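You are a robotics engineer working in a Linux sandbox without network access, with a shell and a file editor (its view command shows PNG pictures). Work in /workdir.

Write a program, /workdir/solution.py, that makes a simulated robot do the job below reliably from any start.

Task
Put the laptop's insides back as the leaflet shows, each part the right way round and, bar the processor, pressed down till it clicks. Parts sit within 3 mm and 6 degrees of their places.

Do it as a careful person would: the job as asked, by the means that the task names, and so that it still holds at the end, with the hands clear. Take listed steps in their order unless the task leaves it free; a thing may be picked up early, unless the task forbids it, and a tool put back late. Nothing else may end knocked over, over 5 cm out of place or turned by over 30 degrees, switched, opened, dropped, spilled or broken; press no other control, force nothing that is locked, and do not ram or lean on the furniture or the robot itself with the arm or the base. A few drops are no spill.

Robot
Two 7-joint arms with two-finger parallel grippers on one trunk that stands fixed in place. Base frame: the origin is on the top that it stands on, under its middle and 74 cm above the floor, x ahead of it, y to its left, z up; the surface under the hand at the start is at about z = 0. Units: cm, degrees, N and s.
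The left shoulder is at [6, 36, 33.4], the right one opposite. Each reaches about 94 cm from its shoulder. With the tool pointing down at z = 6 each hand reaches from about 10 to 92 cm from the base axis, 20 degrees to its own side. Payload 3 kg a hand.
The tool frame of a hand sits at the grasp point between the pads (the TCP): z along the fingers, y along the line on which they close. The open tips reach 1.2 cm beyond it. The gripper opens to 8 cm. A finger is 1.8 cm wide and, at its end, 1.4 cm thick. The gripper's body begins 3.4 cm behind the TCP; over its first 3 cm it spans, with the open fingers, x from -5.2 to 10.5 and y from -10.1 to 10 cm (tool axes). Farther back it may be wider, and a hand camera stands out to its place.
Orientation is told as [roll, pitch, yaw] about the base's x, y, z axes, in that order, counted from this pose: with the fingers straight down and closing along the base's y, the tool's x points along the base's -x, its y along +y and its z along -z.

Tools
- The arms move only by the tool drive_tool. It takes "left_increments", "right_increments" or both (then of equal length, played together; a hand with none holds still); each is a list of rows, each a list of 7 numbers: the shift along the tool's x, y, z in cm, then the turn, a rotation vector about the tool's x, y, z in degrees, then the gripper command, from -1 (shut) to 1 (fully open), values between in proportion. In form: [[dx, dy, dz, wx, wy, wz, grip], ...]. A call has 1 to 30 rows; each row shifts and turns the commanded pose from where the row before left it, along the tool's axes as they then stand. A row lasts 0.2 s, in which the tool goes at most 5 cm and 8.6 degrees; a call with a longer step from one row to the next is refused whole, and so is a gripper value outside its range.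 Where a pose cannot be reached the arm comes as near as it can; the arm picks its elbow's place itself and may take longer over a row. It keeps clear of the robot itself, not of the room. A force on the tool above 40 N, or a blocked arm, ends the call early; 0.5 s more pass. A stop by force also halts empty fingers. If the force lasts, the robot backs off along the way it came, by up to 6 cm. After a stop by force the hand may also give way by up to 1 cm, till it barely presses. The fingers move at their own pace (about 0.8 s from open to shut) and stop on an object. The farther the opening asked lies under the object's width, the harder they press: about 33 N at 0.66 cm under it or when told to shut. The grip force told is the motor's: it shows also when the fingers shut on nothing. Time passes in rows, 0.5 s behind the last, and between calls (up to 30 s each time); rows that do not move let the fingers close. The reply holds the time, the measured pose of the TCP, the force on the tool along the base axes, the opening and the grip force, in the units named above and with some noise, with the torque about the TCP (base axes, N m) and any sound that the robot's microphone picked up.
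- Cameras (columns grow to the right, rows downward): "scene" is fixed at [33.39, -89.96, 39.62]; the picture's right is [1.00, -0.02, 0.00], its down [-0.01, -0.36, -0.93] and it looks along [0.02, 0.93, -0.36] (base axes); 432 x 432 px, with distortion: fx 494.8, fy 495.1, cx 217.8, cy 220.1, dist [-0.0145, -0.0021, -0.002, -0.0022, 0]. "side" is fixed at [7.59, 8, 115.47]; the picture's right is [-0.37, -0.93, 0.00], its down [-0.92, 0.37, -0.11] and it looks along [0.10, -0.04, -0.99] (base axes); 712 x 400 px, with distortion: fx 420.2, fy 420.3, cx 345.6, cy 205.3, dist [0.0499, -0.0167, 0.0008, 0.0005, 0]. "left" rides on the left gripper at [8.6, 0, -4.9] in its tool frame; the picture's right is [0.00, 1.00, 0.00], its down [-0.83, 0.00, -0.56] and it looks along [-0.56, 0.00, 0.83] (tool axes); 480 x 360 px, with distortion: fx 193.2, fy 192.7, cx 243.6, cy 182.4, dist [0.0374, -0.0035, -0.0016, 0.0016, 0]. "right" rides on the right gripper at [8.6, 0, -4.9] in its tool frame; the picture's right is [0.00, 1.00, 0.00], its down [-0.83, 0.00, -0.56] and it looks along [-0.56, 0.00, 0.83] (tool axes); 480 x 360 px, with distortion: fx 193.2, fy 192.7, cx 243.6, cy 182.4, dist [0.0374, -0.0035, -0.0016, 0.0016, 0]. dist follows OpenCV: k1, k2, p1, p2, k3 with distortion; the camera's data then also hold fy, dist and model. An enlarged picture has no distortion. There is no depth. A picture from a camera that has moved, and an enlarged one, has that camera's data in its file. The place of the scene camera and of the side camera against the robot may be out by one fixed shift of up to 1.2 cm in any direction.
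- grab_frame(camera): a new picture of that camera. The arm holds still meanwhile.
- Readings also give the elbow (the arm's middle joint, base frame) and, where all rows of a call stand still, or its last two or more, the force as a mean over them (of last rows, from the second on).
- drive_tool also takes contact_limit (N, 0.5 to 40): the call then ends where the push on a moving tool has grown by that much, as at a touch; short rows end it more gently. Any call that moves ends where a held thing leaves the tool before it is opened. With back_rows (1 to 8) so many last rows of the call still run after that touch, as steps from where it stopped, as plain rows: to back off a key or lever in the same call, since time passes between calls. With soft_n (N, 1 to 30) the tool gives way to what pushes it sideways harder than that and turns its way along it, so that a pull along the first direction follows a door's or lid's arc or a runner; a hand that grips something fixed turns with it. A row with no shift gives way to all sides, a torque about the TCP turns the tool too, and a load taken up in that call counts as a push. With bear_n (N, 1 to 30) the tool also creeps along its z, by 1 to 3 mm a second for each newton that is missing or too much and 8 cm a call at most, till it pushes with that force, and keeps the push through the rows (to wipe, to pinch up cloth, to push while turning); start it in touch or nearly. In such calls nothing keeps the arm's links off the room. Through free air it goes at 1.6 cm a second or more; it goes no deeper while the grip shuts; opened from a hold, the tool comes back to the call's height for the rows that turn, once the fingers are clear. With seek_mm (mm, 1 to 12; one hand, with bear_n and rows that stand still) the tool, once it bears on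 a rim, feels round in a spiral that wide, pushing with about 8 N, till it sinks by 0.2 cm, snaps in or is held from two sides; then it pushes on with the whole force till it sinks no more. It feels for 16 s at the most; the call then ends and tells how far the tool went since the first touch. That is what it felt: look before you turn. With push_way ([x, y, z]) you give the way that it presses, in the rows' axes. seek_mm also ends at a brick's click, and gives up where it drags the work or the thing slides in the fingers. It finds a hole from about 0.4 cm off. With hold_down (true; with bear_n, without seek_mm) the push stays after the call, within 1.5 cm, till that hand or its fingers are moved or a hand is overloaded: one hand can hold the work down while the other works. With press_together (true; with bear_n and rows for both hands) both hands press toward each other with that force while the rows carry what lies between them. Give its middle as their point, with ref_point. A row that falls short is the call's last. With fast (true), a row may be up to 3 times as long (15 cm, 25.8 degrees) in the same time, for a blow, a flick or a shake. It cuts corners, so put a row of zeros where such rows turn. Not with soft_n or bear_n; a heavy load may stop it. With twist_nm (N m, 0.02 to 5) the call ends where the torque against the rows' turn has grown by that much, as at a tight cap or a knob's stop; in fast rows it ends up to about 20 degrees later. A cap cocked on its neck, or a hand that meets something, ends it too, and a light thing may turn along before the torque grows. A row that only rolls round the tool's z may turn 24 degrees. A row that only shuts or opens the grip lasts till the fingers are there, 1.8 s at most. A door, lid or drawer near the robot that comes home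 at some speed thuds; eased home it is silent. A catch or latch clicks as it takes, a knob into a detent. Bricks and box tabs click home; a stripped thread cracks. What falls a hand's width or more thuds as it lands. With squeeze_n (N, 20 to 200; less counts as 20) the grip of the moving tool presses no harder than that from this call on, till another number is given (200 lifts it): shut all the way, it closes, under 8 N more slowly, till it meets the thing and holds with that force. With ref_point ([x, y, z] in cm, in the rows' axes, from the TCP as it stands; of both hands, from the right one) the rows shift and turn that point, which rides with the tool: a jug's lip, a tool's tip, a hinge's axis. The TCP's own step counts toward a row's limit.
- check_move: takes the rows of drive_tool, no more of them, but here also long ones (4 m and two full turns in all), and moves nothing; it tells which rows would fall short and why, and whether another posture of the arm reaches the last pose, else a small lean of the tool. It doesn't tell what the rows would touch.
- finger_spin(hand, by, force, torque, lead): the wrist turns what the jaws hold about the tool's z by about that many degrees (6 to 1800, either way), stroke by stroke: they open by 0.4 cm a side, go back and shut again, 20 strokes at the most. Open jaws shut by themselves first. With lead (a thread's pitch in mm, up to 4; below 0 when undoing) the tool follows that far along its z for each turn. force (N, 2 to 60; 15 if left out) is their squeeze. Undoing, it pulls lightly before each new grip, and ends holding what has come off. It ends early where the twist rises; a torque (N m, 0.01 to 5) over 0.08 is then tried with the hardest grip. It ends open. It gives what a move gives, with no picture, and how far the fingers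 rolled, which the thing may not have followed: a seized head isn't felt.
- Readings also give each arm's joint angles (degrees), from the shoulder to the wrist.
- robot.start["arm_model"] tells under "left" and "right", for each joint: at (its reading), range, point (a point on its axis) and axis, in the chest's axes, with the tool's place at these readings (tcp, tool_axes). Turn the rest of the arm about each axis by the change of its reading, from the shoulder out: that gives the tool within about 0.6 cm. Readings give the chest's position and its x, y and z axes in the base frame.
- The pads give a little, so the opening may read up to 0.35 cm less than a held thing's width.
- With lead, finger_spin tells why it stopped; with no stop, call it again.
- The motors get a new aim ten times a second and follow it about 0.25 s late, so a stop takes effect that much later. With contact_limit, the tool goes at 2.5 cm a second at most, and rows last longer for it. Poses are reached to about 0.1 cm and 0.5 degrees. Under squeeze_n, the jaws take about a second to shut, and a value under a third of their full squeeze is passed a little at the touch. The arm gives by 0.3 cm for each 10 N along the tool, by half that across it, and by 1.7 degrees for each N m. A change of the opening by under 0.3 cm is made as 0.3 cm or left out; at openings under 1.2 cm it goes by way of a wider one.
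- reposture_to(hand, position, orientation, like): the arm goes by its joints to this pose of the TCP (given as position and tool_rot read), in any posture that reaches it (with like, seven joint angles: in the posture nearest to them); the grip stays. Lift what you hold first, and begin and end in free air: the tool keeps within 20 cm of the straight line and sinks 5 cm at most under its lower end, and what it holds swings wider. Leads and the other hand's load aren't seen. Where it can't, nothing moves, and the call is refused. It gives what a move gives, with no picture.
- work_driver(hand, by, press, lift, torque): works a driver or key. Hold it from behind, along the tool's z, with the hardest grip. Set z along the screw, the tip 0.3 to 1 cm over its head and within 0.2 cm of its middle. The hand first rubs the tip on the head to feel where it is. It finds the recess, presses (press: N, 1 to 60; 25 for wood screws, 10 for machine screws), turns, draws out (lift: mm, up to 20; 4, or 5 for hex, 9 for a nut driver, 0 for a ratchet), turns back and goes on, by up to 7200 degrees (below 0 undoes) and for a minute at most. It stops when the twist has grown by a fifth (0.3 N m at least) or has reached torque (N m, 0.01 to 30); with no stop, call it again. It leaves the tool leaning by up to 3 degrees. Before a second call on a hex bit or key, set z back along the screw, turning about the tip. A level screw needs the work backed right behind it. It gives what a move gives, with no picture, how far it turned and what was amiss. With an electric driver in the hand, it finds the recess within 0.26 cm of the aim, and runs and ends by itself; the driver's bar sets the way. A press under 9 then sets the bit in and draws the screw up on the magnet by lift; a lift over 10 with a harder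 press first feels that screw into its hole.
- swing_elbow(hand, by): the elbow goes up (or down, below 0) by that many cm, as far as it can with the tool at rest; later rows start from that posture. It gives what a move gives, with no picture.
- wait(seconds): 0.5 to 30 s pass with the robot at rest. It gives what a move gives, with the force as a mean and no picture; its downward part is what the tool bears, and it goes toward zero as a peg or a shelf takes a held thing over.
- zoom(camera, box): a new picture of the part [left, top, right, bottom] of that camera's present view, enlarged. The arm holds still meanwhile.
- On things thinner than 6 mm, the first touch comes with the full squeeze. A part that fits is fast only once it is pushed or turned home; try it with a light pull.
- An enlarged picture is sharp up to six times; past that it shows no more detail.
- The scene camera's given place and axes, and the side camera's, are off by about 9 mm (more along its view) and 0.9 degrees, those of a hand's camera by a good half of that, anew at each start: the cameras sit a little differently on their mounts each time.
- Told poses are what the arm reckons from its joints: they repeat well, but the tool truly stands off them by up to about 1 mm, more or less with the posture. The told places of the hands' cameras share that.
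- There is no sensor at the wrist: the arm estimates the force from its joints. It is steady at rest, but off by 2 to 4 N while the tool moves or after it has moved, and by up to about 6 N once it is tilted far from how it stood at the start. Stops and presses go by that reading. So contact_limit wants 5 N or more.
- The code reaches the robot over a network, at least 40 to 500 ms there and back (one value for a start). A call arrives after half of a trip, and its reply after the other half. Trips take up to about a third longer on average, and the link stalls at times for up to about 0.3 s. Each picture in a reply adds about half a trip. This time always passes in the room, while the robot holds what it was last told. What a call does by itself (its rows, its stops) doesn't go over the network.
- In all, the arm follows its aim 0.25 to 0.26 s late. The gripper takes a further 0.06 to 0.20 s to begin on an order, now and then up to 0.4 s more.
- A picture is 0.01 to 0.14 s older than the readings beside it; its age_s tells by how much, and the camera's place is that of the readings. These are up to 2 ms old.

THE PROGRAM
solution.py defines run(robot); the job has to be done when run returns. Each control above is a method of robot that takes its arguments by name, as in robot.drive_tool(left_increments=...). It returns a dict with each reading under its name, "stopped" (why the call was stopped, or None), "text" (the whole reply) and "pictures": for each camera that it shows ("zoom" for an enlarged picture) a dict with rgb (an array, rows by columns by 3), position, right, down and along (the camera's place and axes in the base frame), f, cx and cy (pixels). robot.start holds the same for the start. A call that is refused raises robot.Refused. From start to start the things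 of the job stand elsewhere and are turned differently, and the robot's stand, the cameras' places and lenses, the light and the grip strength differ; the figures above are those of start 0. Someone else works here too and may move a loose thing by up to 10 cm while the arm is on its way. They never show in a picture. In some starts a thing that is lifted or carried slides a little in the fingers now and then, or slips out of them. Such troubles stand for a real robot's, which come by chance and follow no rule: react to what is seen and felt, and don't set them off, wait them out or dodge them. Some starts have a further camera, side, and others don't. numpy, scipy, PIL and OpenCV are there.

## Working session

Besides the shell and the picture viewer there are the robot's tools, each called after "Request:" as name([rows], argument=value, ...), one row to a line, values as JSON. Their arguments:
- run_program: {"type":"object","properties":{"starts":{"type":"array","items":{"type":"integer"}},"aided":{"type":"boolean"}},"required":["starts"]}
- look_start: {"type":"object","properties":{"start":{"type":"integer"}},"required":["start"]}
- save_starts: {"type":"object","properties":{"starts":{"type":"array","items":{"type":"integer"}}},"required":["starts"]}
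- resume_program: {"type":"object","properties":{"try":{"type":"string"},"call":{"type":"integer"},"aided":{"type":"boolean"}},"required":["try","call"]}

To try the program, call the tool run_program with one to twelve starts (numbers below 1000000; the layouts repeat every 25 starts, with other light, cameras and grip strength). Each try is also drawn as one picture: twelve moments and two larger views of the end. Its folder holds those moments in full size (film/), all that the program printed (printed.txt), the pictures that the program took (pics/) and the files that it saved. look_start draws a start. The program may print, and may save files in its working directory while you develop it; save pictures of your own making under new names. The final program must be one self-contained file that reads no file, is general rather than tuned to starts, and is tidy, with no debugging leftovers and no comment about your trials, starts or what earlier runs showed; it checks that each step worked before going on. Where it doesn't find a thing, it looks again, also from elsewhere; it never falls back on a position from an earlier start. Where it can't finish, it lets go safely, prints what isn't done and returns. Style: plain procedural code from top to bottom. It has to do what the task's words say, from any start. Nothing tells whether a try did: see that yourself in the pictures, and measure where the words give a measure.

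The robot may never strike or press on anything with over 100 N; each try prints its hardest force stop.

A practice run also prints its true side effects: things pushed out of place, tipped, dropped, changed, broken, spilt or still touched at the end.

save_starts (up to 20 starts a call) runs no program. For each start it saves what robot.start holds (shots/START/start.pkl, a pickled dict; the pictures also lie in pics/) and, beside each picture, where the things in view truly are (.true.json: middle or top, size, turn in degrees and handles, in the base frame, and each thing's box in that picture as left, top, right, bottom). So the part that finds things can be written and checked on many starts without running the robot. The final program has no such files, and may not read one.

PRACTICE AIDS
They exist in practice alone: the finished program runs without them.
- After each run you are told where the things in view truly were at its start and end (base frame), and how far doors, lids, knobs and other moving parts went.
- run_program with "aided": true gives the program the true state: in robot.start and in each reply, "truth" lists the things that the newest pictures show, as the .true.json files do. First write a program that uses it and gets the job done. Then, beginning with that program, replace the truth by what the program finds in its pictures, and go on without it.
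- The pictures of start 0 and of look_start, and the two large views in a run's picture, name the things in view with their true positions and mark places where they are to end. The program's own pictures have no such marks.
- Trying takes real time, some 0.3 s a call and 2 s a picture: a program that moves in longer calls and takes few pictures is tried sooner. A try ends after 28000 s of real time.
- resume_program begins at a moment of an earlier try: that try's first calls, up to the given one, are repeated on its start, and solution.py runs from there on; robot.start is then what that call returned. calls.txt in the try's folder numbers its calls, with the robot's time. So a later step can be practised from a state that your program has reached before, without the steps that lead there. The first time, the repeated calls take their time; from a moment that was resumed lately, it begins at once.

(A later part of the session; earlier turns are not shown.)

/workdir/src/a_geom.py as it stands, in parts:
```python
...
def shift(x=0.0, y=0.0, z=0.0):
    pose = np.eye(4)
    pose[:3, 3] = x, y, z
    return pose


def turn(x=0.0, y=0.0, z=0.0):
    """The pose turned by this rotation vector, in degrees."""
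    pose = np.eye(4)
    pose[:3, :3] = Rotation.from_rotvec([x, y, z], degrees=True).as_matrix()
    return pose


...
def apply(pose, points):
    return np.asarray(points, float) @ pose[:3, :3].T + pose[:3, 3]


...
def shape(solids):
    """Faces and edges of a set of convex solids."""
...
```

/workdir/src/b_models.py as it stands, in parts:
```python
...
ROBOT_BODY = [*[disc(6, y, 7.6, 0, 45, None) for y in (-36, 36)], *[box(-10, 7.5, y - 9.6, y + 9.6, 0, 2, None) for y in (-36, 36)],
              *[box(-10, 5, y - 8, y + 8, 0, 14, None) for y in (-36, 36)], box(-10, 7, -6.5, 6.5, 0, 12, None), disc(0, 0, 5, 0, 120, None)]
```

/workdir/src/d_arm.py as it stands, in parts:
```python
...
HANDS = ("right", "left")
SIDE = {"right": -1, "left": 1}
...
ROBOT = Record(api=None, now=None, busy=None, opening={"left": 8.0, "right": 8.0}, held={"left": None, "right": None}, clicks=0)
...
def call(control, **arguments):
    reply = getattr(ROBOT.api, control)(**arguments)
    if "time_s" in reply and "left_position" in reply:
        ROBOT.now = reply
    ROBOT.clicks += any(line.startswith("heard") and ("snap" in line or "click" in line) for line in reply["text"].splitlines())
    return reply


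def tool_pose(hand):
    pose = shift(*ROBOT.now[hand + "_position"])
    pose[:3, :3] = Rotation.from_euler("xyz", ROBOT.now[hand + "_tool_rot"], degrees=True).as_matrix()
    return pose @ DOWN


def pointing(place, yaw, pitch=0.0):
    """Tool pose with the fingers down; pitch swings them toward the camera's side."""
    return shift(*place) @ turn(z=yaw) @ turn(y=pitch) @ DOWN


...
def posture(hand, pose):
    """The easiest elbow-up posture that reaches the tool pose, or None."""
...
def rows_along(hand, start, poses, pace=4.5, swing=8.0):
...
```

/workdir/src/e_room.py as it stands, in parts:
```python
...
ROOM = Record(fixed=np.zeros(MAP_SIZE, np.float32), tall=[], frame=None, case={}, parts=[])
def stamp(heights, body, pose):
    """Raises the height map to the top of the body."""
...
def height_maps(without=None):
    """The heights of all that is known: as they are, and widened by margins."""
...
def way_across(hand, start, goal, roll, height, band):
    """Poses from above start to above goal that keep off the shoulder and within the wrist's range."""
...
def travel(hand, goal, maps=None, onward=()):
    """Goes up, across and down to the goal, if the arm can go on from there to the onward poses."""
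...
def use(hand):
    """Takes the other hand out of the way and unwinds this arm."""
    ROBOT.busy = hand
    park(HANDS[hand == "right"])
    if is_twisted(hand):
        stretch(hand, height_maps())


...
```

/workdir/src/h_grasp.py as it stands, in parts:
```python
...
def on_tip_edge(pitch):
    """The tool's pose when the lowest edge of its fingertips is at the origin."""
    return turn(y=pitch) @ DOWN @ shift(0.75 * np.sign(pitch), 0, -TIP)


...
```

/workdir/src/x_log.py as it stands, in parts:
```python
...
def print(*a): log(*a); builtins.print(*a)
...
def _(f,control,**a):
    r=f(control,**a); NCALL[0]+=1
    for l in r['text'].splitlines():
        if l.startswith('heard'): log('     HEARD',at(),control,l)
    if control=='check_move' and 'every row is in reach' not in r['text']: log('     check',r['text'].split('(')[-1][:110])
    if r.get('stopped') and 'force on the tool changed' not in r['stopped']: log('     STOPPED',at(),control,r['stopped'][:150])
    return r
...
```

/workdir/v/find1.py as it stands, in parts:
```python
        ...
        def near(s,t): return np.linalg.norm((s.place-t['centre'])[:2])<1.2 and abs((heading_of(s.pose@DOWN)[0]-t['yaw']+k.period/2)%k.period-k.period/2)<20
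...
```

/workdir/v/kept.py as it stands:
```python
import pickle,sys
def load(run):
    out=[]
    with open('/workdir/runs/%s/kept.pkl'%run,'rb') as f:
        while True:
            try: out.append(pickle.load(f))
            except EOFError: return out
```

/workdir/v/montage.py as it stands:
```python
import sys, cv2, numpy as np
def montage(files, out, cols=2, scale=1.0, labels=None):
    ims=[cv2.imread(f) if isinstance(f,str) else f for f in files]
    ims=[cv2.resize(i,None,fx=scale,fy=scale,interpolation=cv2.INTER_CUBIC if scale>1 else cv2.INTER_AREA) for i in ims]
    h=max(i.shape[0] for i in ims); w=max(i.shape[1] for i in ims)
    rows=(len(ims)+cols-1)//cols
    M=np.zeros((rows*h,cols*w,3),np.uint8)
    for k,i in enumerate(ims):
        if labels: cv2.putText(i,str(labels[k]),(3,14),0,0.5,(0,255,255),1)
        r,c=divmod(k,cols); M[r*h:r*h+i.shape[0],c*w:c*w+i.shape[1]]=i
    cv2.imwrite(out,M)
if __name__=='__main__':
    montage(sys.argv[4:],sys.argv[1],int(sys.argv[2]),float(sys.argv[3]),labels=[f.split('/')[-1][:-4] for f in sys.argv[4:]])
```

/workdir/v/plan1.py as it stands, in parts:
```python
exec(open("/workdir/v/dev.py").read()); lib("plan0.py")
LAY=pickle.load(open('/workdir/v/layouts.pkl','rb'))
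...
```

```bash
cd /workdir && cat > /tmp/b1.py <<'E'
exec(open('/workdir/v/dev.py').read())
import re,collections
D=[x for n in (0,6,10) for x in pickle.load(open('/workdir/runs/029_start%d/body.pkl'%n,'rb'))]
print(collections.Counter(re.sub(r'[\d.]+','N',x[3].split('(')[-1])[:150] for x in D).most_common(14))
true_off=off_body
off_body=lambda p: true_off(p)+4
rows=[]
for h,tool,picked,text in D:
    st=posture(h,tool); ok='every row is in reach' in text; none='no clear posture' in text
    m1=true_off(apply(tool,[(0,-10,-6),(0,10,-6),(11,0,-8)])).min()-4.5; m2=true_off(st.wrist[None])[0]-8
    rows.append((ok,none,m1,m2))
R=np.array(rows,float); print(len(R),R[:,0].mean(),R[:,1].mean())
m=R[:,2:].min(1)
for a in range(-4,5): s=(m>=a)&(m<a+1); print(a,s.sum(),'ok %.2f none %.2f'%(R[s,0].mean(),R[s,1].mean()))
E
export OMP_NUM_THREADS=1 OPENBLAS_NUM_THREADS=1; python3 /tmp/b1.py
```

```text
[('every row is in reach', 967), ("row N: the arm would meet the robot's body; short by N cm and N degrees; no clear posture reaches the last pose from here; it does with the tool turne", 125), ('row N: the arm would meet the other arm; short by N cm and N degrees; another posture of the arm reaches the last pose)', 42), ('row N: the arm would meet the other arm; short by N cm and N degrees; no clear posture reaches the last pose from here; it does with the tool turned b', 36), ("row N: the arm would meet the robot's body; short by N cm and N degrees; no clear posture reaches the last pose from here)", 16), ("row N: the arm would meet the robot's body; short by N cm and N degrees; another posture of the arm reaches the last pose)", 8), ('N is at the shoulder); short by N cm and N degrees; no clear posture reaches the last pose from here; it does with the tool turned by [N, N, N] degree',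 2), ('row N: the arm would meet the other arm; short by N cm and N degrees; no clear posture reaches the last pose from here)', 2), ('N is at the shoulder); short by N cm and N degrees; another posture of the arm reaches the last pose)', 1), ('N is at the shoulder); short by N cm and N degrees; no clear posture reaches the last pose from here; it does with the tool turned by [-N, N, N] degre', 1)]
1200 0.8058333333333333 0.15166666666666667
-4 109 ok 0.65 none 0.31
-3 121 ok 0.46 none 0.49
-2 151 ok 0.62 none 0.32
-1 164 ok 0.82 none 0.12
0 189 ok 0.86 none 0.07
1 160 ok 0.95 none 0.02
2 115 ok 0.98 none 0.01
3 90 ok 0.96 none 0.02
4 101 ok 0.98 none 0.01
```

```bash
cd /workdir && cat >> /tmp/b1.py <<'E'
from scipy.optimize import minimize
P=np.array([(0,0,0),(0,-7,-7),(0,7,-7),(9,0,-8),(0,0,-14),(0,0,-22)],float); grp=[0,1,1,2,3,4,5,6]
X=[];Y=[];H=[]
for h,tool,picked,text in D:
    ok='every row is in reach' in text
    if not ok and 'no clear posture' not in text: continue
    st=posture(h,tool); pts=np.r_[apply(tool,P),[st.wrist,(st.wrist*2+st.elbow)/3]]
    s=SIDE[h]; X.append([np.hypot(pts[:,0]-x,pts[:,1]-y) for x,y in ((6,36*s),(6,-36*s),(0,0))]); Y.append(ok); H.append(pts[:,2])
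X=np.array(X);Y=np.array(Y);H=np.array(H); near=X[:,:,0].argmin(1)
for o,name in enumerate(('own','other','trunk')):
    s=near==o; x=X[s,o]; y=Y[s]
    def loss(t):
        m=(x-t[grp]); m=-np.log(np.exp(-3*m).sum(1))/3
        return np.logaddexp(0,-np.where(y,1,-1)*m*2).sum()+0.01*np.sum((t-9)**2)
    r=minimize(loss,np.array([9,12,10,12,12,12,10.]),method='Powell'); m=(x-r.x[grp]).min(1)
    print(name,s.sum(),y.mean().round(2),r.x,'errors',((m>0)!=y).sum(),'false ok',((m>0)&~y).sum(), 'binding',np.bincount((x-r.x[grp]).argmin(1)[~y],minlength=8))
E
export OMP_NUM_THREADS=1 OPENBLAS_NUM_THREADS=1; python3 /tmp/b1.py | tail -3
```

```text
own 158 0.94 [13.2  13.84  8.98  9.    9.    9.    9.  ] errors 1 false ok 1 binding [6 3 1 0 0 0 0 0]
other 460 0.65 [13.9  13.68 12.47  9.   15.82  9.    9.  ] errors 25 false ok 16 binding [23 46 45 31  0 15  0  0]
trunk 531 0.98 [ 8.   10.49  8.86  9.    8.9   7.7   7.53] errors 16 false ok 11 binding [0 1 2 2 0 0 0 7]
```

```bash
cd /workdir && cat >> /tmp/b1.py <<'E'
print()
for o in (0,1):
  s=np.where(near==o)[0]
  for lo,hi in ((9,11),(11,12),(12,13),(13,14),(14,15),(15,17)):
    t=[i for i in s if lo<=X[i,o,0]<hi]
    print(o,lo,hi,len(t),Y[t].sum())
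s=(near==1)|(near==0); x=np.array([X[i,near[i]] for i in np.where(s)[0]]); y=Y[s]; 
T=[d[1] for d in D if 'every row is in reach' in d[3] or 'no clear posture' in d[3]]; hs=[d[0] for d in D if 'every row is in reach' in d[3] or 'no clear posture' in d[3]]
T=np.array(T)[s]; C=np.array([(6,36*SIDE[h]*(1 if n==0 else -1)) for h,n,k in zip(hs,near,s) if k])
def margins(t):
    t=t.reshape(-1,4); pts=np.r_[t[:,:3],t[:,:3]*[1,-1,1]]; r=np.r_[t[:,3],t[:,3]]
    q=np.einsum('nij,kj->nki',T[:,:3,:3],pts)+T[:,None,:3,3]
    return np.linalg.norm(q[...,:2]-C[:,None],axis=2)-r
def loss(t):
    m=-np.log(np.exp(-3*margins(t)).sum(1))/3
    return np.logaddexp(0,-np.where(y,1,-1)*m*3).sum()+0.02*np.sum((t-t0)**2)
t0=np.array([(0,0,-1,12),(0,7,-7,13),(9,0,-8,12),(0,0,-22,15)],float).ravel()
r=minimize(loss,t0,method='BFGS'); m=margins(r.x).min(1); print(r.x.reshape(-1,4),((m>0)!=y).sum(),((m>0)&~y).sum(),len(y))
E
export OMP_NUM_THREADS=1 OPENBLAS_NUM_THREADS=1; python3 /tmp/b1.py | tail -17
```

```text
0 9 11 0 0
0 11 12 2 0
0 12 13 4 0
0 13 14 3 2
0 14 15 4 4
0 15 17 22 20
1 9 11 1 0
1 11 12 6 0
1 12 13 13 0
1 13 14 9 1
1 14 15 25 13
1 15 17 66 33
[[ -2.46  -0.75  -4.62  12.78]
 [  0.14   7.58  -6.42  13.17]
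 [ 10.03   0.    -7.78  11.47]
 [ -1.29  -3.87 -22.84  13.09]] 24 17 618
```

```bash
cd /workdir && python3 - <<'E'
import pickle,numpy as np
L=pickle.load(open('v/layouts.pkl','rb'))
for n in sorted(L):
    for t in L[n]:
        x,y,_=t['centre']; r=min(np.hypot(x-6,y-36),np.hypot(x-6,y+36)); rt=np.hypot(x,y)
        if r<16.5 or rt<14.5: print(n,t['name'],t['centre'],t['yaw'],'r %.1f'%r,'trunk %.1f'%rt)
print({n:len(L[n]) for n in L})
E
python3 - <<'E'
import pickle,re
D=[x for n in (0,6,10) for x in pickle.load(open('/workdir/runs/029_start%d/body.pkl'%n,'rb'))]
import numpy as np
for h,tool,p,text in D:
    r=min(np.hypot(tool[0,3]-6,abs(tool[1,3])-36),99)
    if r<13.3: print(h,tool[:3,3].round(1),'r %.1f'%r,'z',tool[:3,2].round(2),'x',tool[:3,0].round(2),re.sub('the arm would meet|no clear posture reaches the last pose from here','',text.split('(',1)[-1])[:130].replace('\n',' '))
E
```

```text
0 hard drive [12.0, 21.6, 0.4] -71.0 r 15.6 trunk 24.7
1 cooling fan [19.5, 30.6, 0.7] -35.0 r 14.5 trunk 36.3
1 lid hinge [19.5, -44.6, 0.6] -171.0 r 16.0 trunk 48.7
2 cooling fan [17.5, -25.0, 0.6] -175.0 r 15.9 trunk 30.5
2 hard drive [12.7, -6.2, 0.4] -62.0 r 30.5 trunk 14.1
2 heat sink [19.0, 28.7, 0.9] 11.0 r 14.9 trunk 34.4
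5 lid hinge [7.7, -23.7, 0.6] 24.0 r 12.4 trunk 24.9
6 lid hinge [8.9, -51.3, 0.6] -13.0 r 15.6 trunk 52.1
7 hard drive [9.6, 21.2, 0.4] 20.0 r 15.2 trunk 23.3
8 hard drive [20.3, 29.0, 0.9] 62.0 r 15.9 trunk 35.4
9 cooling fan [21.8, 34.6, 1.1] 158.0 r 15.9 trunk 40.9
10 lid hinge [3.0, -12.5, 0.6] 122.0 r 23.7 trunk 12.9
11 lid hinge [10.8, -51.5, 0.6] -145.0 r 16.2 trunk 52.6
13 processor [15.4, -24.5, 0.2] 74.0 r 14.9 trunk 28.9
14 hard drive [10.2, 2.9, 0.4] 108.0 r 33.4 trunk 10.6
15 lid hinge [9.3, -20.6, 0.6] 16.0 r 15.7 trunk 22.6
16 power jack [13.2, 22.4, 0.6] 62.0 r 15.4 trunk 26.0
18 hard drive [14.1, 0.1, 0.4] 24.0 r 36.8 trunk 14.1
22 cooling fan [9.7, -8.9, 0.6] 63.0 r 27.4 trunk 13.2
23 cooling fan [10.4, -9.9, 0.6] 26.0 r 26.5 trunk 14.4
23 hard drive [12.2, -22.3, 0.4] 79.0 r 15.0 trunk 25.4
23 lid hinge [12.6, -47.9, 0.6] -52.0 r 13.6 trunk 49.5
24 lid hinge [8.9, -46.9, 0.6] 102.0 r 11.3 trunk 47.7
24 lid hinge [16.7, -47.5, 0.6] 35.0 r 15.7 trunk 50.4
{0: 16, 1: 16, 2: 16, 3: 16, 4: 16, 5: 16, 6: 16, 7: 16, 8: 16, 9: 16, 10: 16, 11: 16, 12: 16, 13: 16, 14: 16, 15: 16, 16: 16, 17: 16, 18: 16, 19: 16, 20: 16, 21: 16, 22: 16, 23: 16, 24: 16}
right [ 16.3 -30.3   1.7] r 11.7 z [-0.47 -0.53 -0.71] x [-0.47 -0.53  0.71] row 11:  the robot's body; short by 1.3 cm and 0.0 degrees; ; it does with the tool turned by [-11.0, 10.0, 0.0] degrees about the
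right [12.8 25.7  1.7] r 12.4 z [-0.26  0.66 -0.71] x [-0.26  0.66  0.71] row 29:  the robot's body; short by 3.5 cm and 0.0 degrees; ; it does with the tool turned by [7.0, 11.0, 7.0] degrees about the b
right [11.7 26.4  1.7] r 11.2 z [-0.37  0.6  -0.71] x [-0.37  0.6   0.71] row 29:  the robot's body; short by 4.0 cm and 0.0 degrees; ; it does with the tool turned by [13.0, 8.0, 0.0] degrees about the b
right [13.2 28.4  1.7] r 10.5 z [-0.25  0.32 -0.91] x [ 0.56 -0.72 -0.41] row 20:  the robot's body; short by 1.2 cm and 0.0 degrees; ; it does with the tool turned by [24.0, 18.0, 0.0] degrees about the 
left [ 10.9 -24.8   1.7] r 12.2 z [-0.05 -0.2  -0.98] x [ 0.23  0.95 -0.21] row 16:  the robot's body; short by 1.2 cm and 0.0 degrees; ; it does with the tool turned by [-29.0, 7.0, 0.0] degrees about the 
left [13.5 27.1  1.7] r 11.6 z [-0.55  0.44 -0.71] x [-0.55  0.44  0.71] row 13: joint 4 at its end (1 is at the shoulder); short by 0.5 cm and 0.0 degrees; ; it does with the tool turned by [9.0, 12.0, 
right [  3.4 -23.4   1.7] r 12.8 z [ 0.42 -0.57 -0.71] x [ 0.42 -0.57  0.71] row 18:  the robot's body; short by 3.3 cm and 0.0 degrees; ; it does with the tool turned by [-24.0, -18.0, 0.0] degrees about th
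right [17.8 41.5  1.7] r 13.1 z [-0.55  0.15 -0.82] x [-0.79  0.21  0.57] row 19:  the robot's body; short by 1.0 cm and 0.0 degrees; )
right [12.9 25.8  1.7] r 12.3 z [-0.29  0.28 -0.91] x [ 0.66 -0.63 -0.41] row 22:  the robot's body; short by 1.9 cm and 0.0 degrees; ; it does with the tool turned by [10.0, 11.0, 0.0] degrees about the 
right [ 5.6 23.2  1.7] r 12.8 z [ 0.1   0.4  -0.91] x [-0.22 -0.89 -0.41] row 19:  the robot's body; short by 3.3 cm and 0.0 degrees; ; it does with the tool turned by [13.0, 7.0, 4.0] degrees about the b
right [18.2 35.2  1.7] r 12.2 z [-0.37  0.6  -0.71] x [-0.37  0.6   0.71] row 16:  the robot's body; short by 3.3 cm and 0.0 degrees; )
right [18.1 34.9  1.7] r 12.1 z [-0.7   0.11 -0.71] x [-0.7   0.11  0.71] row 18:  the robot's body; short by 3.3 cm and 0.0 degrees; ; it does with the tool turned by [9.0, 9.0, -7.0] degrees about the b
right [17.8 32.7  1.7] r 12.3 z [-0.47  0.53 -0.71] x [-0.47  0.53  0.71] row 17:  the robot's body; short by 1.8 cm and 0.0 degrees; ; it does with the tool turned by [3.0, 13.0, 8.0] degrees about the b
left [15.9 43.6  1.7] r 12.4 z [-0.53 -0.46 -0.71] x [-0.53 -0.46  0.71] row 15:  the robot's body; short by 3.5 cm and 0.0 degrees; ; it does with the tool turned by [-13.0, 3.0, 7.0] degrees about the 
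left [ 18.7 -35.6   1.7] r 12.7 z [-0.69 -0.16 -0.71] x [-0.69 -0.16  0.71] row 18:  the robot's body; short by 3.5 cm and 0.0 degrees; ; it does with the tool turned by [-10.0, 9.0, 7.0] degrees about the 
left [ 18.7 -35.3   1.7] r 12.7 z [-0.2  -0.05 -0.98] x [ 0.95  0.23 -0.21] row 24:  the other arm; short by 2.2 cm and 0.0 degrees; ; it does with the tool turned by [-25.0, 16.0, 4.0] degrees about the ba
left [  7.2 -23.    1.7] r 13.1 z [ 0.06 -0.4  -0.91] x [-0.13  0.9  -0.41] row 18:  the robot's body; short by 2.9 cm and 0.0 degrees; ; it does with the tool turned by [-9.0, -11.0, 4.0] degrees about the
right [17.9 32.2  1.7] r 12.5 z [-0.31  0.63 -0.71] x [-0.31  0.63  0.71] row 16:  the robot's body; short by 1.0 cm and 0.0 degrees; )
right [ 12.3 -24.9   1.7] r 12.8 z [-0.58 -0.4  -0.71] x [-0.58 -0.4   0.71] row 13:  the robot's body; short by 0.8 cm and 0.0 degrees; ; it does with the tool turned by [-12.0, 5.0, 8.0] degrees about the 
right [15.3 29.9  1.7] r 11.1 z [-0.52  0.47 -0.71] x [-0.52  0.47  0.71] row 16:  the robot's body; short by 1.4 cm and 0.0 degrees; ; it does with the tool turned by [3.0, 26.0, 15.0] degrees about the 
right [ 7.3 23.7  1.7] r 12.3 z [-0.24  0.33 -0.91] x [ 0.54 -0.74 -0.41] row 20:  the robot's body; short by 1.1 cm and 0.0 degrees; ; it does with the tool turned by [12.0, 9.0, 0.0] degrees about the b
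right [14.8 27.4  1.7] r 12.3 z [-0.57  0.03 -0.82] x [-0.82  0.04  0.57] row 16:  the robot's body; short by 2.6 cm and 0.0 degrees; )
left [ 11.7 -25.4   1.7] r 12.0 z [-0.19 -0.08 -0.98] x [ 0.91  0.36 -0.21] row 24:  the robot's body; short by 1.4 cm and 0.0 degrees; )
left [ 15.  -29.    1.7] r 11.4 z [-0.4  -0.58 -0.71] x [-0.4  -0.58  0.71] row 16:  the robot's body; short by 2.1 cm and 0.0 degrees; ; it does with the tool turned by [-12.0, 8.0, 0.0] degrees about the 
left [18.  37.6  1.7] r 12.1 z [-0.56 -0.43 -0.71] x [-0.56 -0.43  0.71] row 11: joint 4 at its end (1 is at the shoulder); short by 1.0 cm and 0.0 degrees; ; it does with the tool turned by [-9.0, 12.0,
left [ 12.  -25.8   1.7] r 11.9 z [ 0.01 -0.21 -0.98] x [-0.05  0.98 -0.21] row 15:  the robot's body; short by 2.4 cm and 0.0 degrees; )
left [ 17.6 -37.7   1.7] r 11.8 z [-0.38 -0.43 -0.82] x [-0.54 -0.62  0.57] row 17:  the robot's body; short by 1.8 cm and 0.0 degrees; )
left [ 16.6 -30.4   1.7] r 11.9 z [-0.26 -0.66 -0.71] x [-0.26 -0.66  0.71] row 27:  the robot's body; short by 0.8 cm and 0.0 degrees; )
```

```bash
cd /workdir && python3 - <<'E'
import pickle,re
D=[x for n in (0,6,10) for x in pickle.load(open('/workdir/runs/029_start%d/body.pkl'%n,'rb'))]
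k=0
for h,tool,p,text in D:
    if 'no clear' in text and k<2: print(text[:1500]); print('--'); k+=1
E
```

```text
right hand would fall short: row 16 (row 16: the arm would meet the robot's body; short by 2.0 cm and 0.0 degrees; no clear posture reaches the last pose from here; it does with the tool turned by [4.0, 13.0, -6.0] degrees about the base axes)
--
right hand would fall short: row 26, 27, 28, 29 (row 26: the arm would meet the other arm; short by 1.8 cm and 7.0 degrees; no clear posture reaches the last pose from here; it does with the tool turned by [13.0, 7.0, 0.0] degrees about the base axes)
--
```

```bash
cd /workdir && cat > src/x_body.py <<'E'
import pickle
def run(robot):
    global off_body
    ROBOT.api, ROBOT.now = robot, robot.start
    rng=np.random.default_rng(int(abs(robot.start['left_position'][0])*1000))
    stamp(ROOM.fixed, shape(ROBOT_BODY), np.eye(4)); maps=height_maps(); out=[]
    true_off=off_body
    for hand in HANDS:
        off_body=true_off
        use(hand); travel(hand,pointing((42,15*SIDE[hand],25),0)); n=0
        off_body=lambda p: true_off(p)+8
        while n<70:
            c=[(6,-36),(6,36),(0,0)][rng.choice(3,p=[.42,.42,.16])]; a=rng.uniform(-95,95); pitch=rng.choice([0.01,-12,-20,-28,-28,24,35,47,47])
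            off=rng.uniform(-60,60); yaw=a+off+(180 if pitch<1 else 0)
            def tool_at(r): return shift(*c,0.6)@turn(z=a)@shift(r)@turn(z=yaw-a)@on_tip_edge(pitch)
            if c[1]==0 and abs(a)>80: continue
            sts=[posture(hand,tool_at(r)) for r in (11,14,18)]
            if not all(s and s.strain<3 for s in sts): continue
            lo,hi=(6,22) if c[1] else (4,20)
            for k in range(6):
                r=(lo+hi)/2; tool=tool_at(r)
                poses=[*way_across(hand,tool_pose(hand),tool_at(24),sts[1].joints[6],6,(0,52)),tool]
                picked=[poses[i] for i in np.unique(np.round(np.linspace(0,len(poses)-1,8)).astype(int))]
                text=call('check_move',**{hand+'_increments':rows_along(hand,tool_pose(hand),picked,400,360)})['text']
                if 'no clear posture' in text: lo=r
                else: hi=r; last=text
            out.append((hand,c,a,off,pitch,(lo+hi)/2,tool_at((lo+hi)/2),last)); n+=1
    pickle.dump(out,open('body.pkl','wb'))
E
v/build body
```

```text
(no output)
```

Request:
run_program(starts=[0,10])

```text
start 0: the program ran to its end; ended at 73 s after 848 calls; force stops 0; side effects: none; picture: runs/030_start0/film.png
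truly, at the start (base frame, cm): processor middle [22.9, -0.1, 0.8], turned -69.0 degrees; main board middle [55.4, 33.0, 1.4], turned -177.0 degrees; cooling fan middle [24.3, 43.0, 1.2], turned 67.0 degrees; hard drive middle [12.0, 21.6, 0.4], turned -71.0 degrees; flat battery middle [46.4, -33.1, 1.1], turned 103.0 degrees; speaker middle [37.6, -19.4, 0.8], turned -97.0 degrees; speaker middle [38.9, -22.7, 1.4], turned -90.0 degrees; lid hinge middle [29.0, -22.0, 0.8], turned 137.0 degrees; lid hinge middle [39.0, -44.3, 0.6], turned -171.0 degrees; power jack middle [42.0, 20.9, 1.6], turned -178.0 degrees; port board middle [33.3, -31.7, 1.3], turned -97.0 degrees; memory stick middle [24.6, -20.0, 1.0], turned -90.0 degrees; memory stick middle [24.6, -30.2, 1.0], turned -90.0 degrees; radio card middle [31.4, -25.0, 1.0], turned -90.0 degrees; coin cell middle [34.8, -36.7, 0.4], turned -94.0 degrees; heat sink middle [36.2, 52.3, 1.0], turned -142.0 degrees
truly, at the end (base frame, cm): processor middle [22.9, -0.1, 0.8], turned -69.0 degrees; main board middle [55.4, 33.0, 1.4], turned -177.0 degrees; cooling fan middle [24.3, 43.0, 1.2], turned 67.0 degrees; hard drive middle [12.0, 21.6, 0.4], turned -71.0 degrees; flat battery middle [46.4, -33.1, 1.1], turned 103.0 degrees; speaker middle [37.6, -19.4, 0.8], turned -97.0 degrees; speaker middle [38.9, -22.7, 1.4], turned -90.0 degrees; lid hinge middle [29.0, -22.0, 0.8], turned 137.0 degrees; lid hinge middle [39.0, -44.3, 0.6], turned -171.0 degrees; power jack middle [42.0, 20.9, 1.6], turned -178.0 degrees; port board middle [33.3, -31.7, 1.3], turned -97.0 degrees; memory stick middle [24.6, -20.0, 1.0], turned -90.0 degrees; memory stick middle [24.6, -30.2, 1.0], turned -90.0 degrees;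 radio card middle [31.4, -25.0, 1.0], turned -90.0 degrees; coin cell middle [34.8, -36.7, 0.4], turned -94.0 degrees; heat sink middle [36.2, 52.3, 1.0], turned -142.0 degrees

start 10: the program ran to its end; ended at 181 s after 848 calls; force stops 0; side effects: none; picture: runs/030_start10/film.png
truly, at the start (base frame, cm): processor middle [18.0, -5.1, 0.2], turned 148.0 degrees; main board middle [47.8, 42.8, 1.5], turned 11.0 degrees; cooling fan middle [15.6, 19.6, 0.6], turned 45.0 degrees; hard drive middle [30.8, 35.1, 1.0], turned 103.0 degrees; flat battery middle [52.6, -29.2, 1.0], turned -74.0 degrees; speaker middle [39.3, -19.1, 1.1], turned -84.0 degrees; speaker middle [40.4, -22.7, 1.4], turned -91.0 degrees; lid hinge middle [3.0, -12.5, 0.6], turned 122.0 degrees; lid hinge middle [28.8, -14.7, 1.2], turned 81.0 degrees; power jack middle [31.3, 22.4, 0.9], turned 82.0 degrees; port board middle [31.4, -31.5, 1.3], turned -90.0 degrees; memory stick middle [24.6, -20.0, 1.0], turned -90.0 degrees; memory stick middle [24.6, -30.2, 1.0], turned -90.0 degrees; radio card middle [31.5, -23.9, 1.0], turned -92.0 degrees; coin cell middle [39.6, -36.0, 0.4], turned -105.0 degrees; heat sink middle [18.0, 6.7, 1.2], turned 8.0 degrees
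truly, at the end (base frame, cm): processor middle [18.0, -5.1, 0.2], turned 148.0 degrees; main board middle [47.8, 42.8, 1.5], turned 11.0 degrees; cooling fan middle [15.6, 19.6, 0.6], turned 45.0 degrees; hard drive middle [30.8, 35.1, 1.0], turned 103.0 degrees; flat battery middle [52.6, -29.2, 1.0], turned -74.0 degrees; speaker middle [39.3, -19.1, 1.1], turned -84.0 degrees; speaker middle [40.4, -22.7, 1.4], turned -91.0 degrees; lid hinge middle [3.0, -12.5, 0.6], turned 122.0 degrees; lid hinge middle [28.8, -14.7, 1.2], turned 81.0 degrees; power jack middle [31.3, 22.4, 0.9], turned 82.0 degrees; port board middle [31.4, -31.5, 1.3], turned -90.0 degrees; memory stick middle [24.6, -20.0, 1.0], turned -90.0 degrees; memory stick middle [24.6, -30.2, 1.0], turned -90.0 degrees; radio card middle [31.5, -23.9, 1.0], turned -92.0 degrees; coin cell middle [39.6, -36.0, 0.4], turned -105.0 degrees; heat sink middle [18.0, 6.7, 1.2], turned 8.0 degrees
```

```bash
cd /workdir; cat > /tmp/b2.py <<'E'
exec(open('/workdir/v/dev.py').read())
D=[x for n in (0,10) for x in pickle.load(open('/workdir/runs/030_start%d/body.pkl'%n,'rb'))]
for p in sorted(set(d[4] for d in D)):
    for kind_ in ('own','other','trunk'):
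        S=[d for d in D if d[4]==p and ('trunk' if d[1][1]==0 else 'own' if d[1][1]*SIDE[d[0]]>0 else 'other')==kind_]
        if S: print(p,kind_,' '.join('%.0f/%.0f:%.1f%s'%(d[2]*(np.sign(d[1][1]) or 1),d[3],d[5],'' if 'every row' in d[7] else '*') for d in sorted(S,key=lambda d:d[5])[:7]))
E
export OMP_NUM_THREADS=1 OPENBLAS_NUM_THREADS=1; python3 /tmp/b2.py
```

```text
-28.0 other -92/7:12.6* -5/-3:12.6 -66/-5:12.6 17/-38:12.9 -79/-21:12.9 -91/18:12.9* 17/37:12.9
-28.0 trunk 16/11:5.6 18/-12:5.9 -4/-8:5.9 -49/3:5.9 21/-15:5.9 52/7:6.1 34/19:6.1
-20.0 other 7/-4:13.6 -86/-4:13.6 -79/6:13.6 -71/3:13.6 5/-17:13.9 -11/37:13.9 -5/-1:13.9
-20.0 trunk 21/-6:6.9 19/22:7.1 51/-20:7.4 44/-54:9.9
-12.0 other -12/39:14.6 -74/2:14.6 -10/-40:14.6 -90/-0:14.6 2/-20:14.9 -72/20:14.9 -47/-0:14.9
-12.0 trunk 24/-25:8.4 -27/-17:8.4 -25/44:8.9 -40/46:9.4 7/47:9.4 -21/58:10.6
0.01 other 9/3:14.4 -57/7:14.6 -37/36:14.6 -10/7:14.6 6/-15:14.6 -78/-2:14.9 -36/30:14.9
0.01 trunk -67/-42:7.6 44/-1:7.6 47/18:7.9 -31/16:7.9 -37/-11:7.9* 37/13:7.9 29/-50:8.9
24.0 other -16/-48:14.9 -22/-47:14.9 -30/49:15.1 -48/43:15.4 -8/32:16.4 -92/31:16.6* -80/27:16.9
24.0 trunk -27/25:7.6 -60/40:8.1* 58/16:8.6* -61/-29:8.9* -78/4:9.4* 2/-54:9.6 54/-52:9.6
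35.0 other -7/-41:14.1 -1/-35:14.4 -49/-35:14.9 -26/-31:14.9 -86/-23:14.9 19/-53:14.9 -58/-29:14.9
35.0 trunk -48/29:6.6 57/6:6.9* -60/29:6.9* -65/14:6.9* 51/37:7.6* 14/-43:8.1 -62/54:9.4*
47.0 own 88/26:11.6 89/-17:11.6 70/25:11.6 72/-34:11.6 64/5:11.6 80/-19:11.6 65/-31:11.6
47.0 other 8/-30:12.6 9/-41:12.6 3/-37:12.6 -7/8:12.6 -25/46:12.9 -15/-13:12.9 -23/-30:12.9
47.0 trunk 65/-12:4.9* -2/10:4.9 -23/20:5.1 10/13:5.1 -8/-17:5.1 -58/45:7.9 31/56:8.9
```

```bash
cd /workdir && cat > /tmp/b3.py <<'E'
exec(open('/workdir/v/dev.py').read())
from scipy.optimize import least_squares
D=[x for n in (0,10) for x in pickle.load(open('/workdir/runs/030_start%d/body.pkl'%n,'rb'))]
K=np.array([2 if d[1][1]==0 else 0 if d[1][1]*SIDE[d[0]]>0 else 1 for d in D]); T=np.array([d[6] for d in D]); C=np.array([d[1] for d in D],float)
print(np.bincount(K))
def margins(t):
    R=np.array([t[0],0,t[1]]); t=t[2:].reshape(-1,4); pts=np.r_[t[:,:3],t[:,:3]*[1,-1,1]]; r=np.r_[t[:,3],t[:,3]]
    q=np.einsum('nij,kj->nki',T[:,:3,:3],pts)+T[:,None,:3,3]
    return np.linalg.norm(q[...,:2]-C[:,None],axis=2)-r-R[K][:,None]
t0=np.r_[-1,-7,np.array([(0,0,0,12),(0,7,-7,14),(9,0,-8,13),(0,0,-10,15),(0,0,-22,15)],float).ravel()]
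r=least_squares(lambda t:np.r_[margins(t).min(1),0.03*(t-t0)],t0,loss='soft_l1',f_scale=0.2); M=margins(r.x); m=M.min(1)
print(r.x[:2],r.x[2:].reshape(-1,4),np.bincount(M.argmin(1)%5))
for k in range(3): print(k,np.percentile(m[K==k],[0,5,25,50,75,95,100]))
for d,x,k in zip(D,m,K):
    if abs(x)>0.8: print(k,d[0],'%.0f %.0f %.0f r %.1f m %.1f'%(d[2],d[3],d[4],d[5],x))
E
export OMP_NUM_THREADS=1 OPENBLAS_NUM_THREADS=1; python3 /tmp/b3.py
```

```text
[ 71 142  67]
[-0.36 -6.6 ] [[ -1.65   1.71  -2.01  11.79]
 [  0.46   6.03  -5.4   13.79]
 [  8.85   0.62  -5.54  11.12]
 [ -1.45   1.04  -5.25  13.8 ]
 [ -0.08   0.2  -22.    15.09]] [ 0 95 95 90]
0 [-1.42 -0.99 -0.58  0.    0.41  0.68  2.03]
1 [-1.2  -0.6  -0.14  0.01  0.15  0.51  5.67]
2 [-1.75 -1.54 -0.34 -0.01  0.57  1.9  13.05]
2 right 31 56 47 r 8.9 m 1.9
0 right -88 26 47 r 11.6 m -0.8
0 right -60 -57 47 r 12.9 m -1.4
2 right 52 -46 -28 r 8.6 m 1.6
2 right 65 -12 47 r 4.9 m -1.3
0 right -89 -17 47 r 11.6 m -0.8
2 right 29 56 47 r 8.9 m 1.9
2 right -62 54 35 r 9.4 m 1.3
2 right 58 16 24 r 8.6 m -1.6
1 right -12 39 -12 r 14.6 m -1.0
2 right -27 25 24 r 7.6 m -1.7
0 right -81 47 47 r 12.1 m -0.8
0 left 67 49 47 r 12.1 m -1.1
0 left 65 54 47 r 12.4 m -1.4
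0 left 70 25 47 r 11.6 m -0.8
2 left -47 56 47 r 9.1 m 2.0
1 left 10 -40 -12 r 14.6 m -1.0
2 left -78 4 24 r 9.4 m -1.2
2 left -23 20 47 r 5.1 m -1.1
1 left 93 37 -20 r 15.9 m 1.4
2 left -58 45 47 r 7.9 m 1.8
2 right 10 -46 -28 r 8.6 m 1.6
2 right -2 10 47 r 4.9 m -1.3
0 right -66 -47 47 r 11.9 m -1.0
2 right 57 6 35 r 6.9 m -1.7
2 right -20 57 -28 r 9.6 m 1.2
2 right 56 41 47 r 19.9 m 13.0
1 right -87 -43 35 r 17.6 m 3.0
1 right -30 49 24 r 15.1 m -1.1
0 right -94 -43 47 r 14.6 m 1.9
2 right 1 -54 -28 r 9.4 m 1.3
2 right 49 -52 -28 r 9.4 m 1.5
1 right -84 -55 -28 r 21.9 m 5.7
2 right 10 13 47 r 5.1 m -1.1
2 right -48 29 35 r 6.6 m -1.3
2 left -57 -43 47 r 19.9 m 12.9
2 left -60 29 35 r 6.9 m -1.1
2 left -8 -17 47 r 5.1 m -1.1
0 left 80 -19 47 r 11.6 m -0.8
0 left -90 -50 47 r 15.9 m 2.0
2 left -65 14 35 r 6.9 m -1.6
2 left -57 -57 35 r 9.9 m 1.3
0 left 65 -31 47 r 11.6 m -0.8
1 left 16 -48 24 r 14.9 m -1.2
1 left 22 -47 24 r 14.9 m -1.1
0 left 67 -47 47 r 11.9 m -1.0
```

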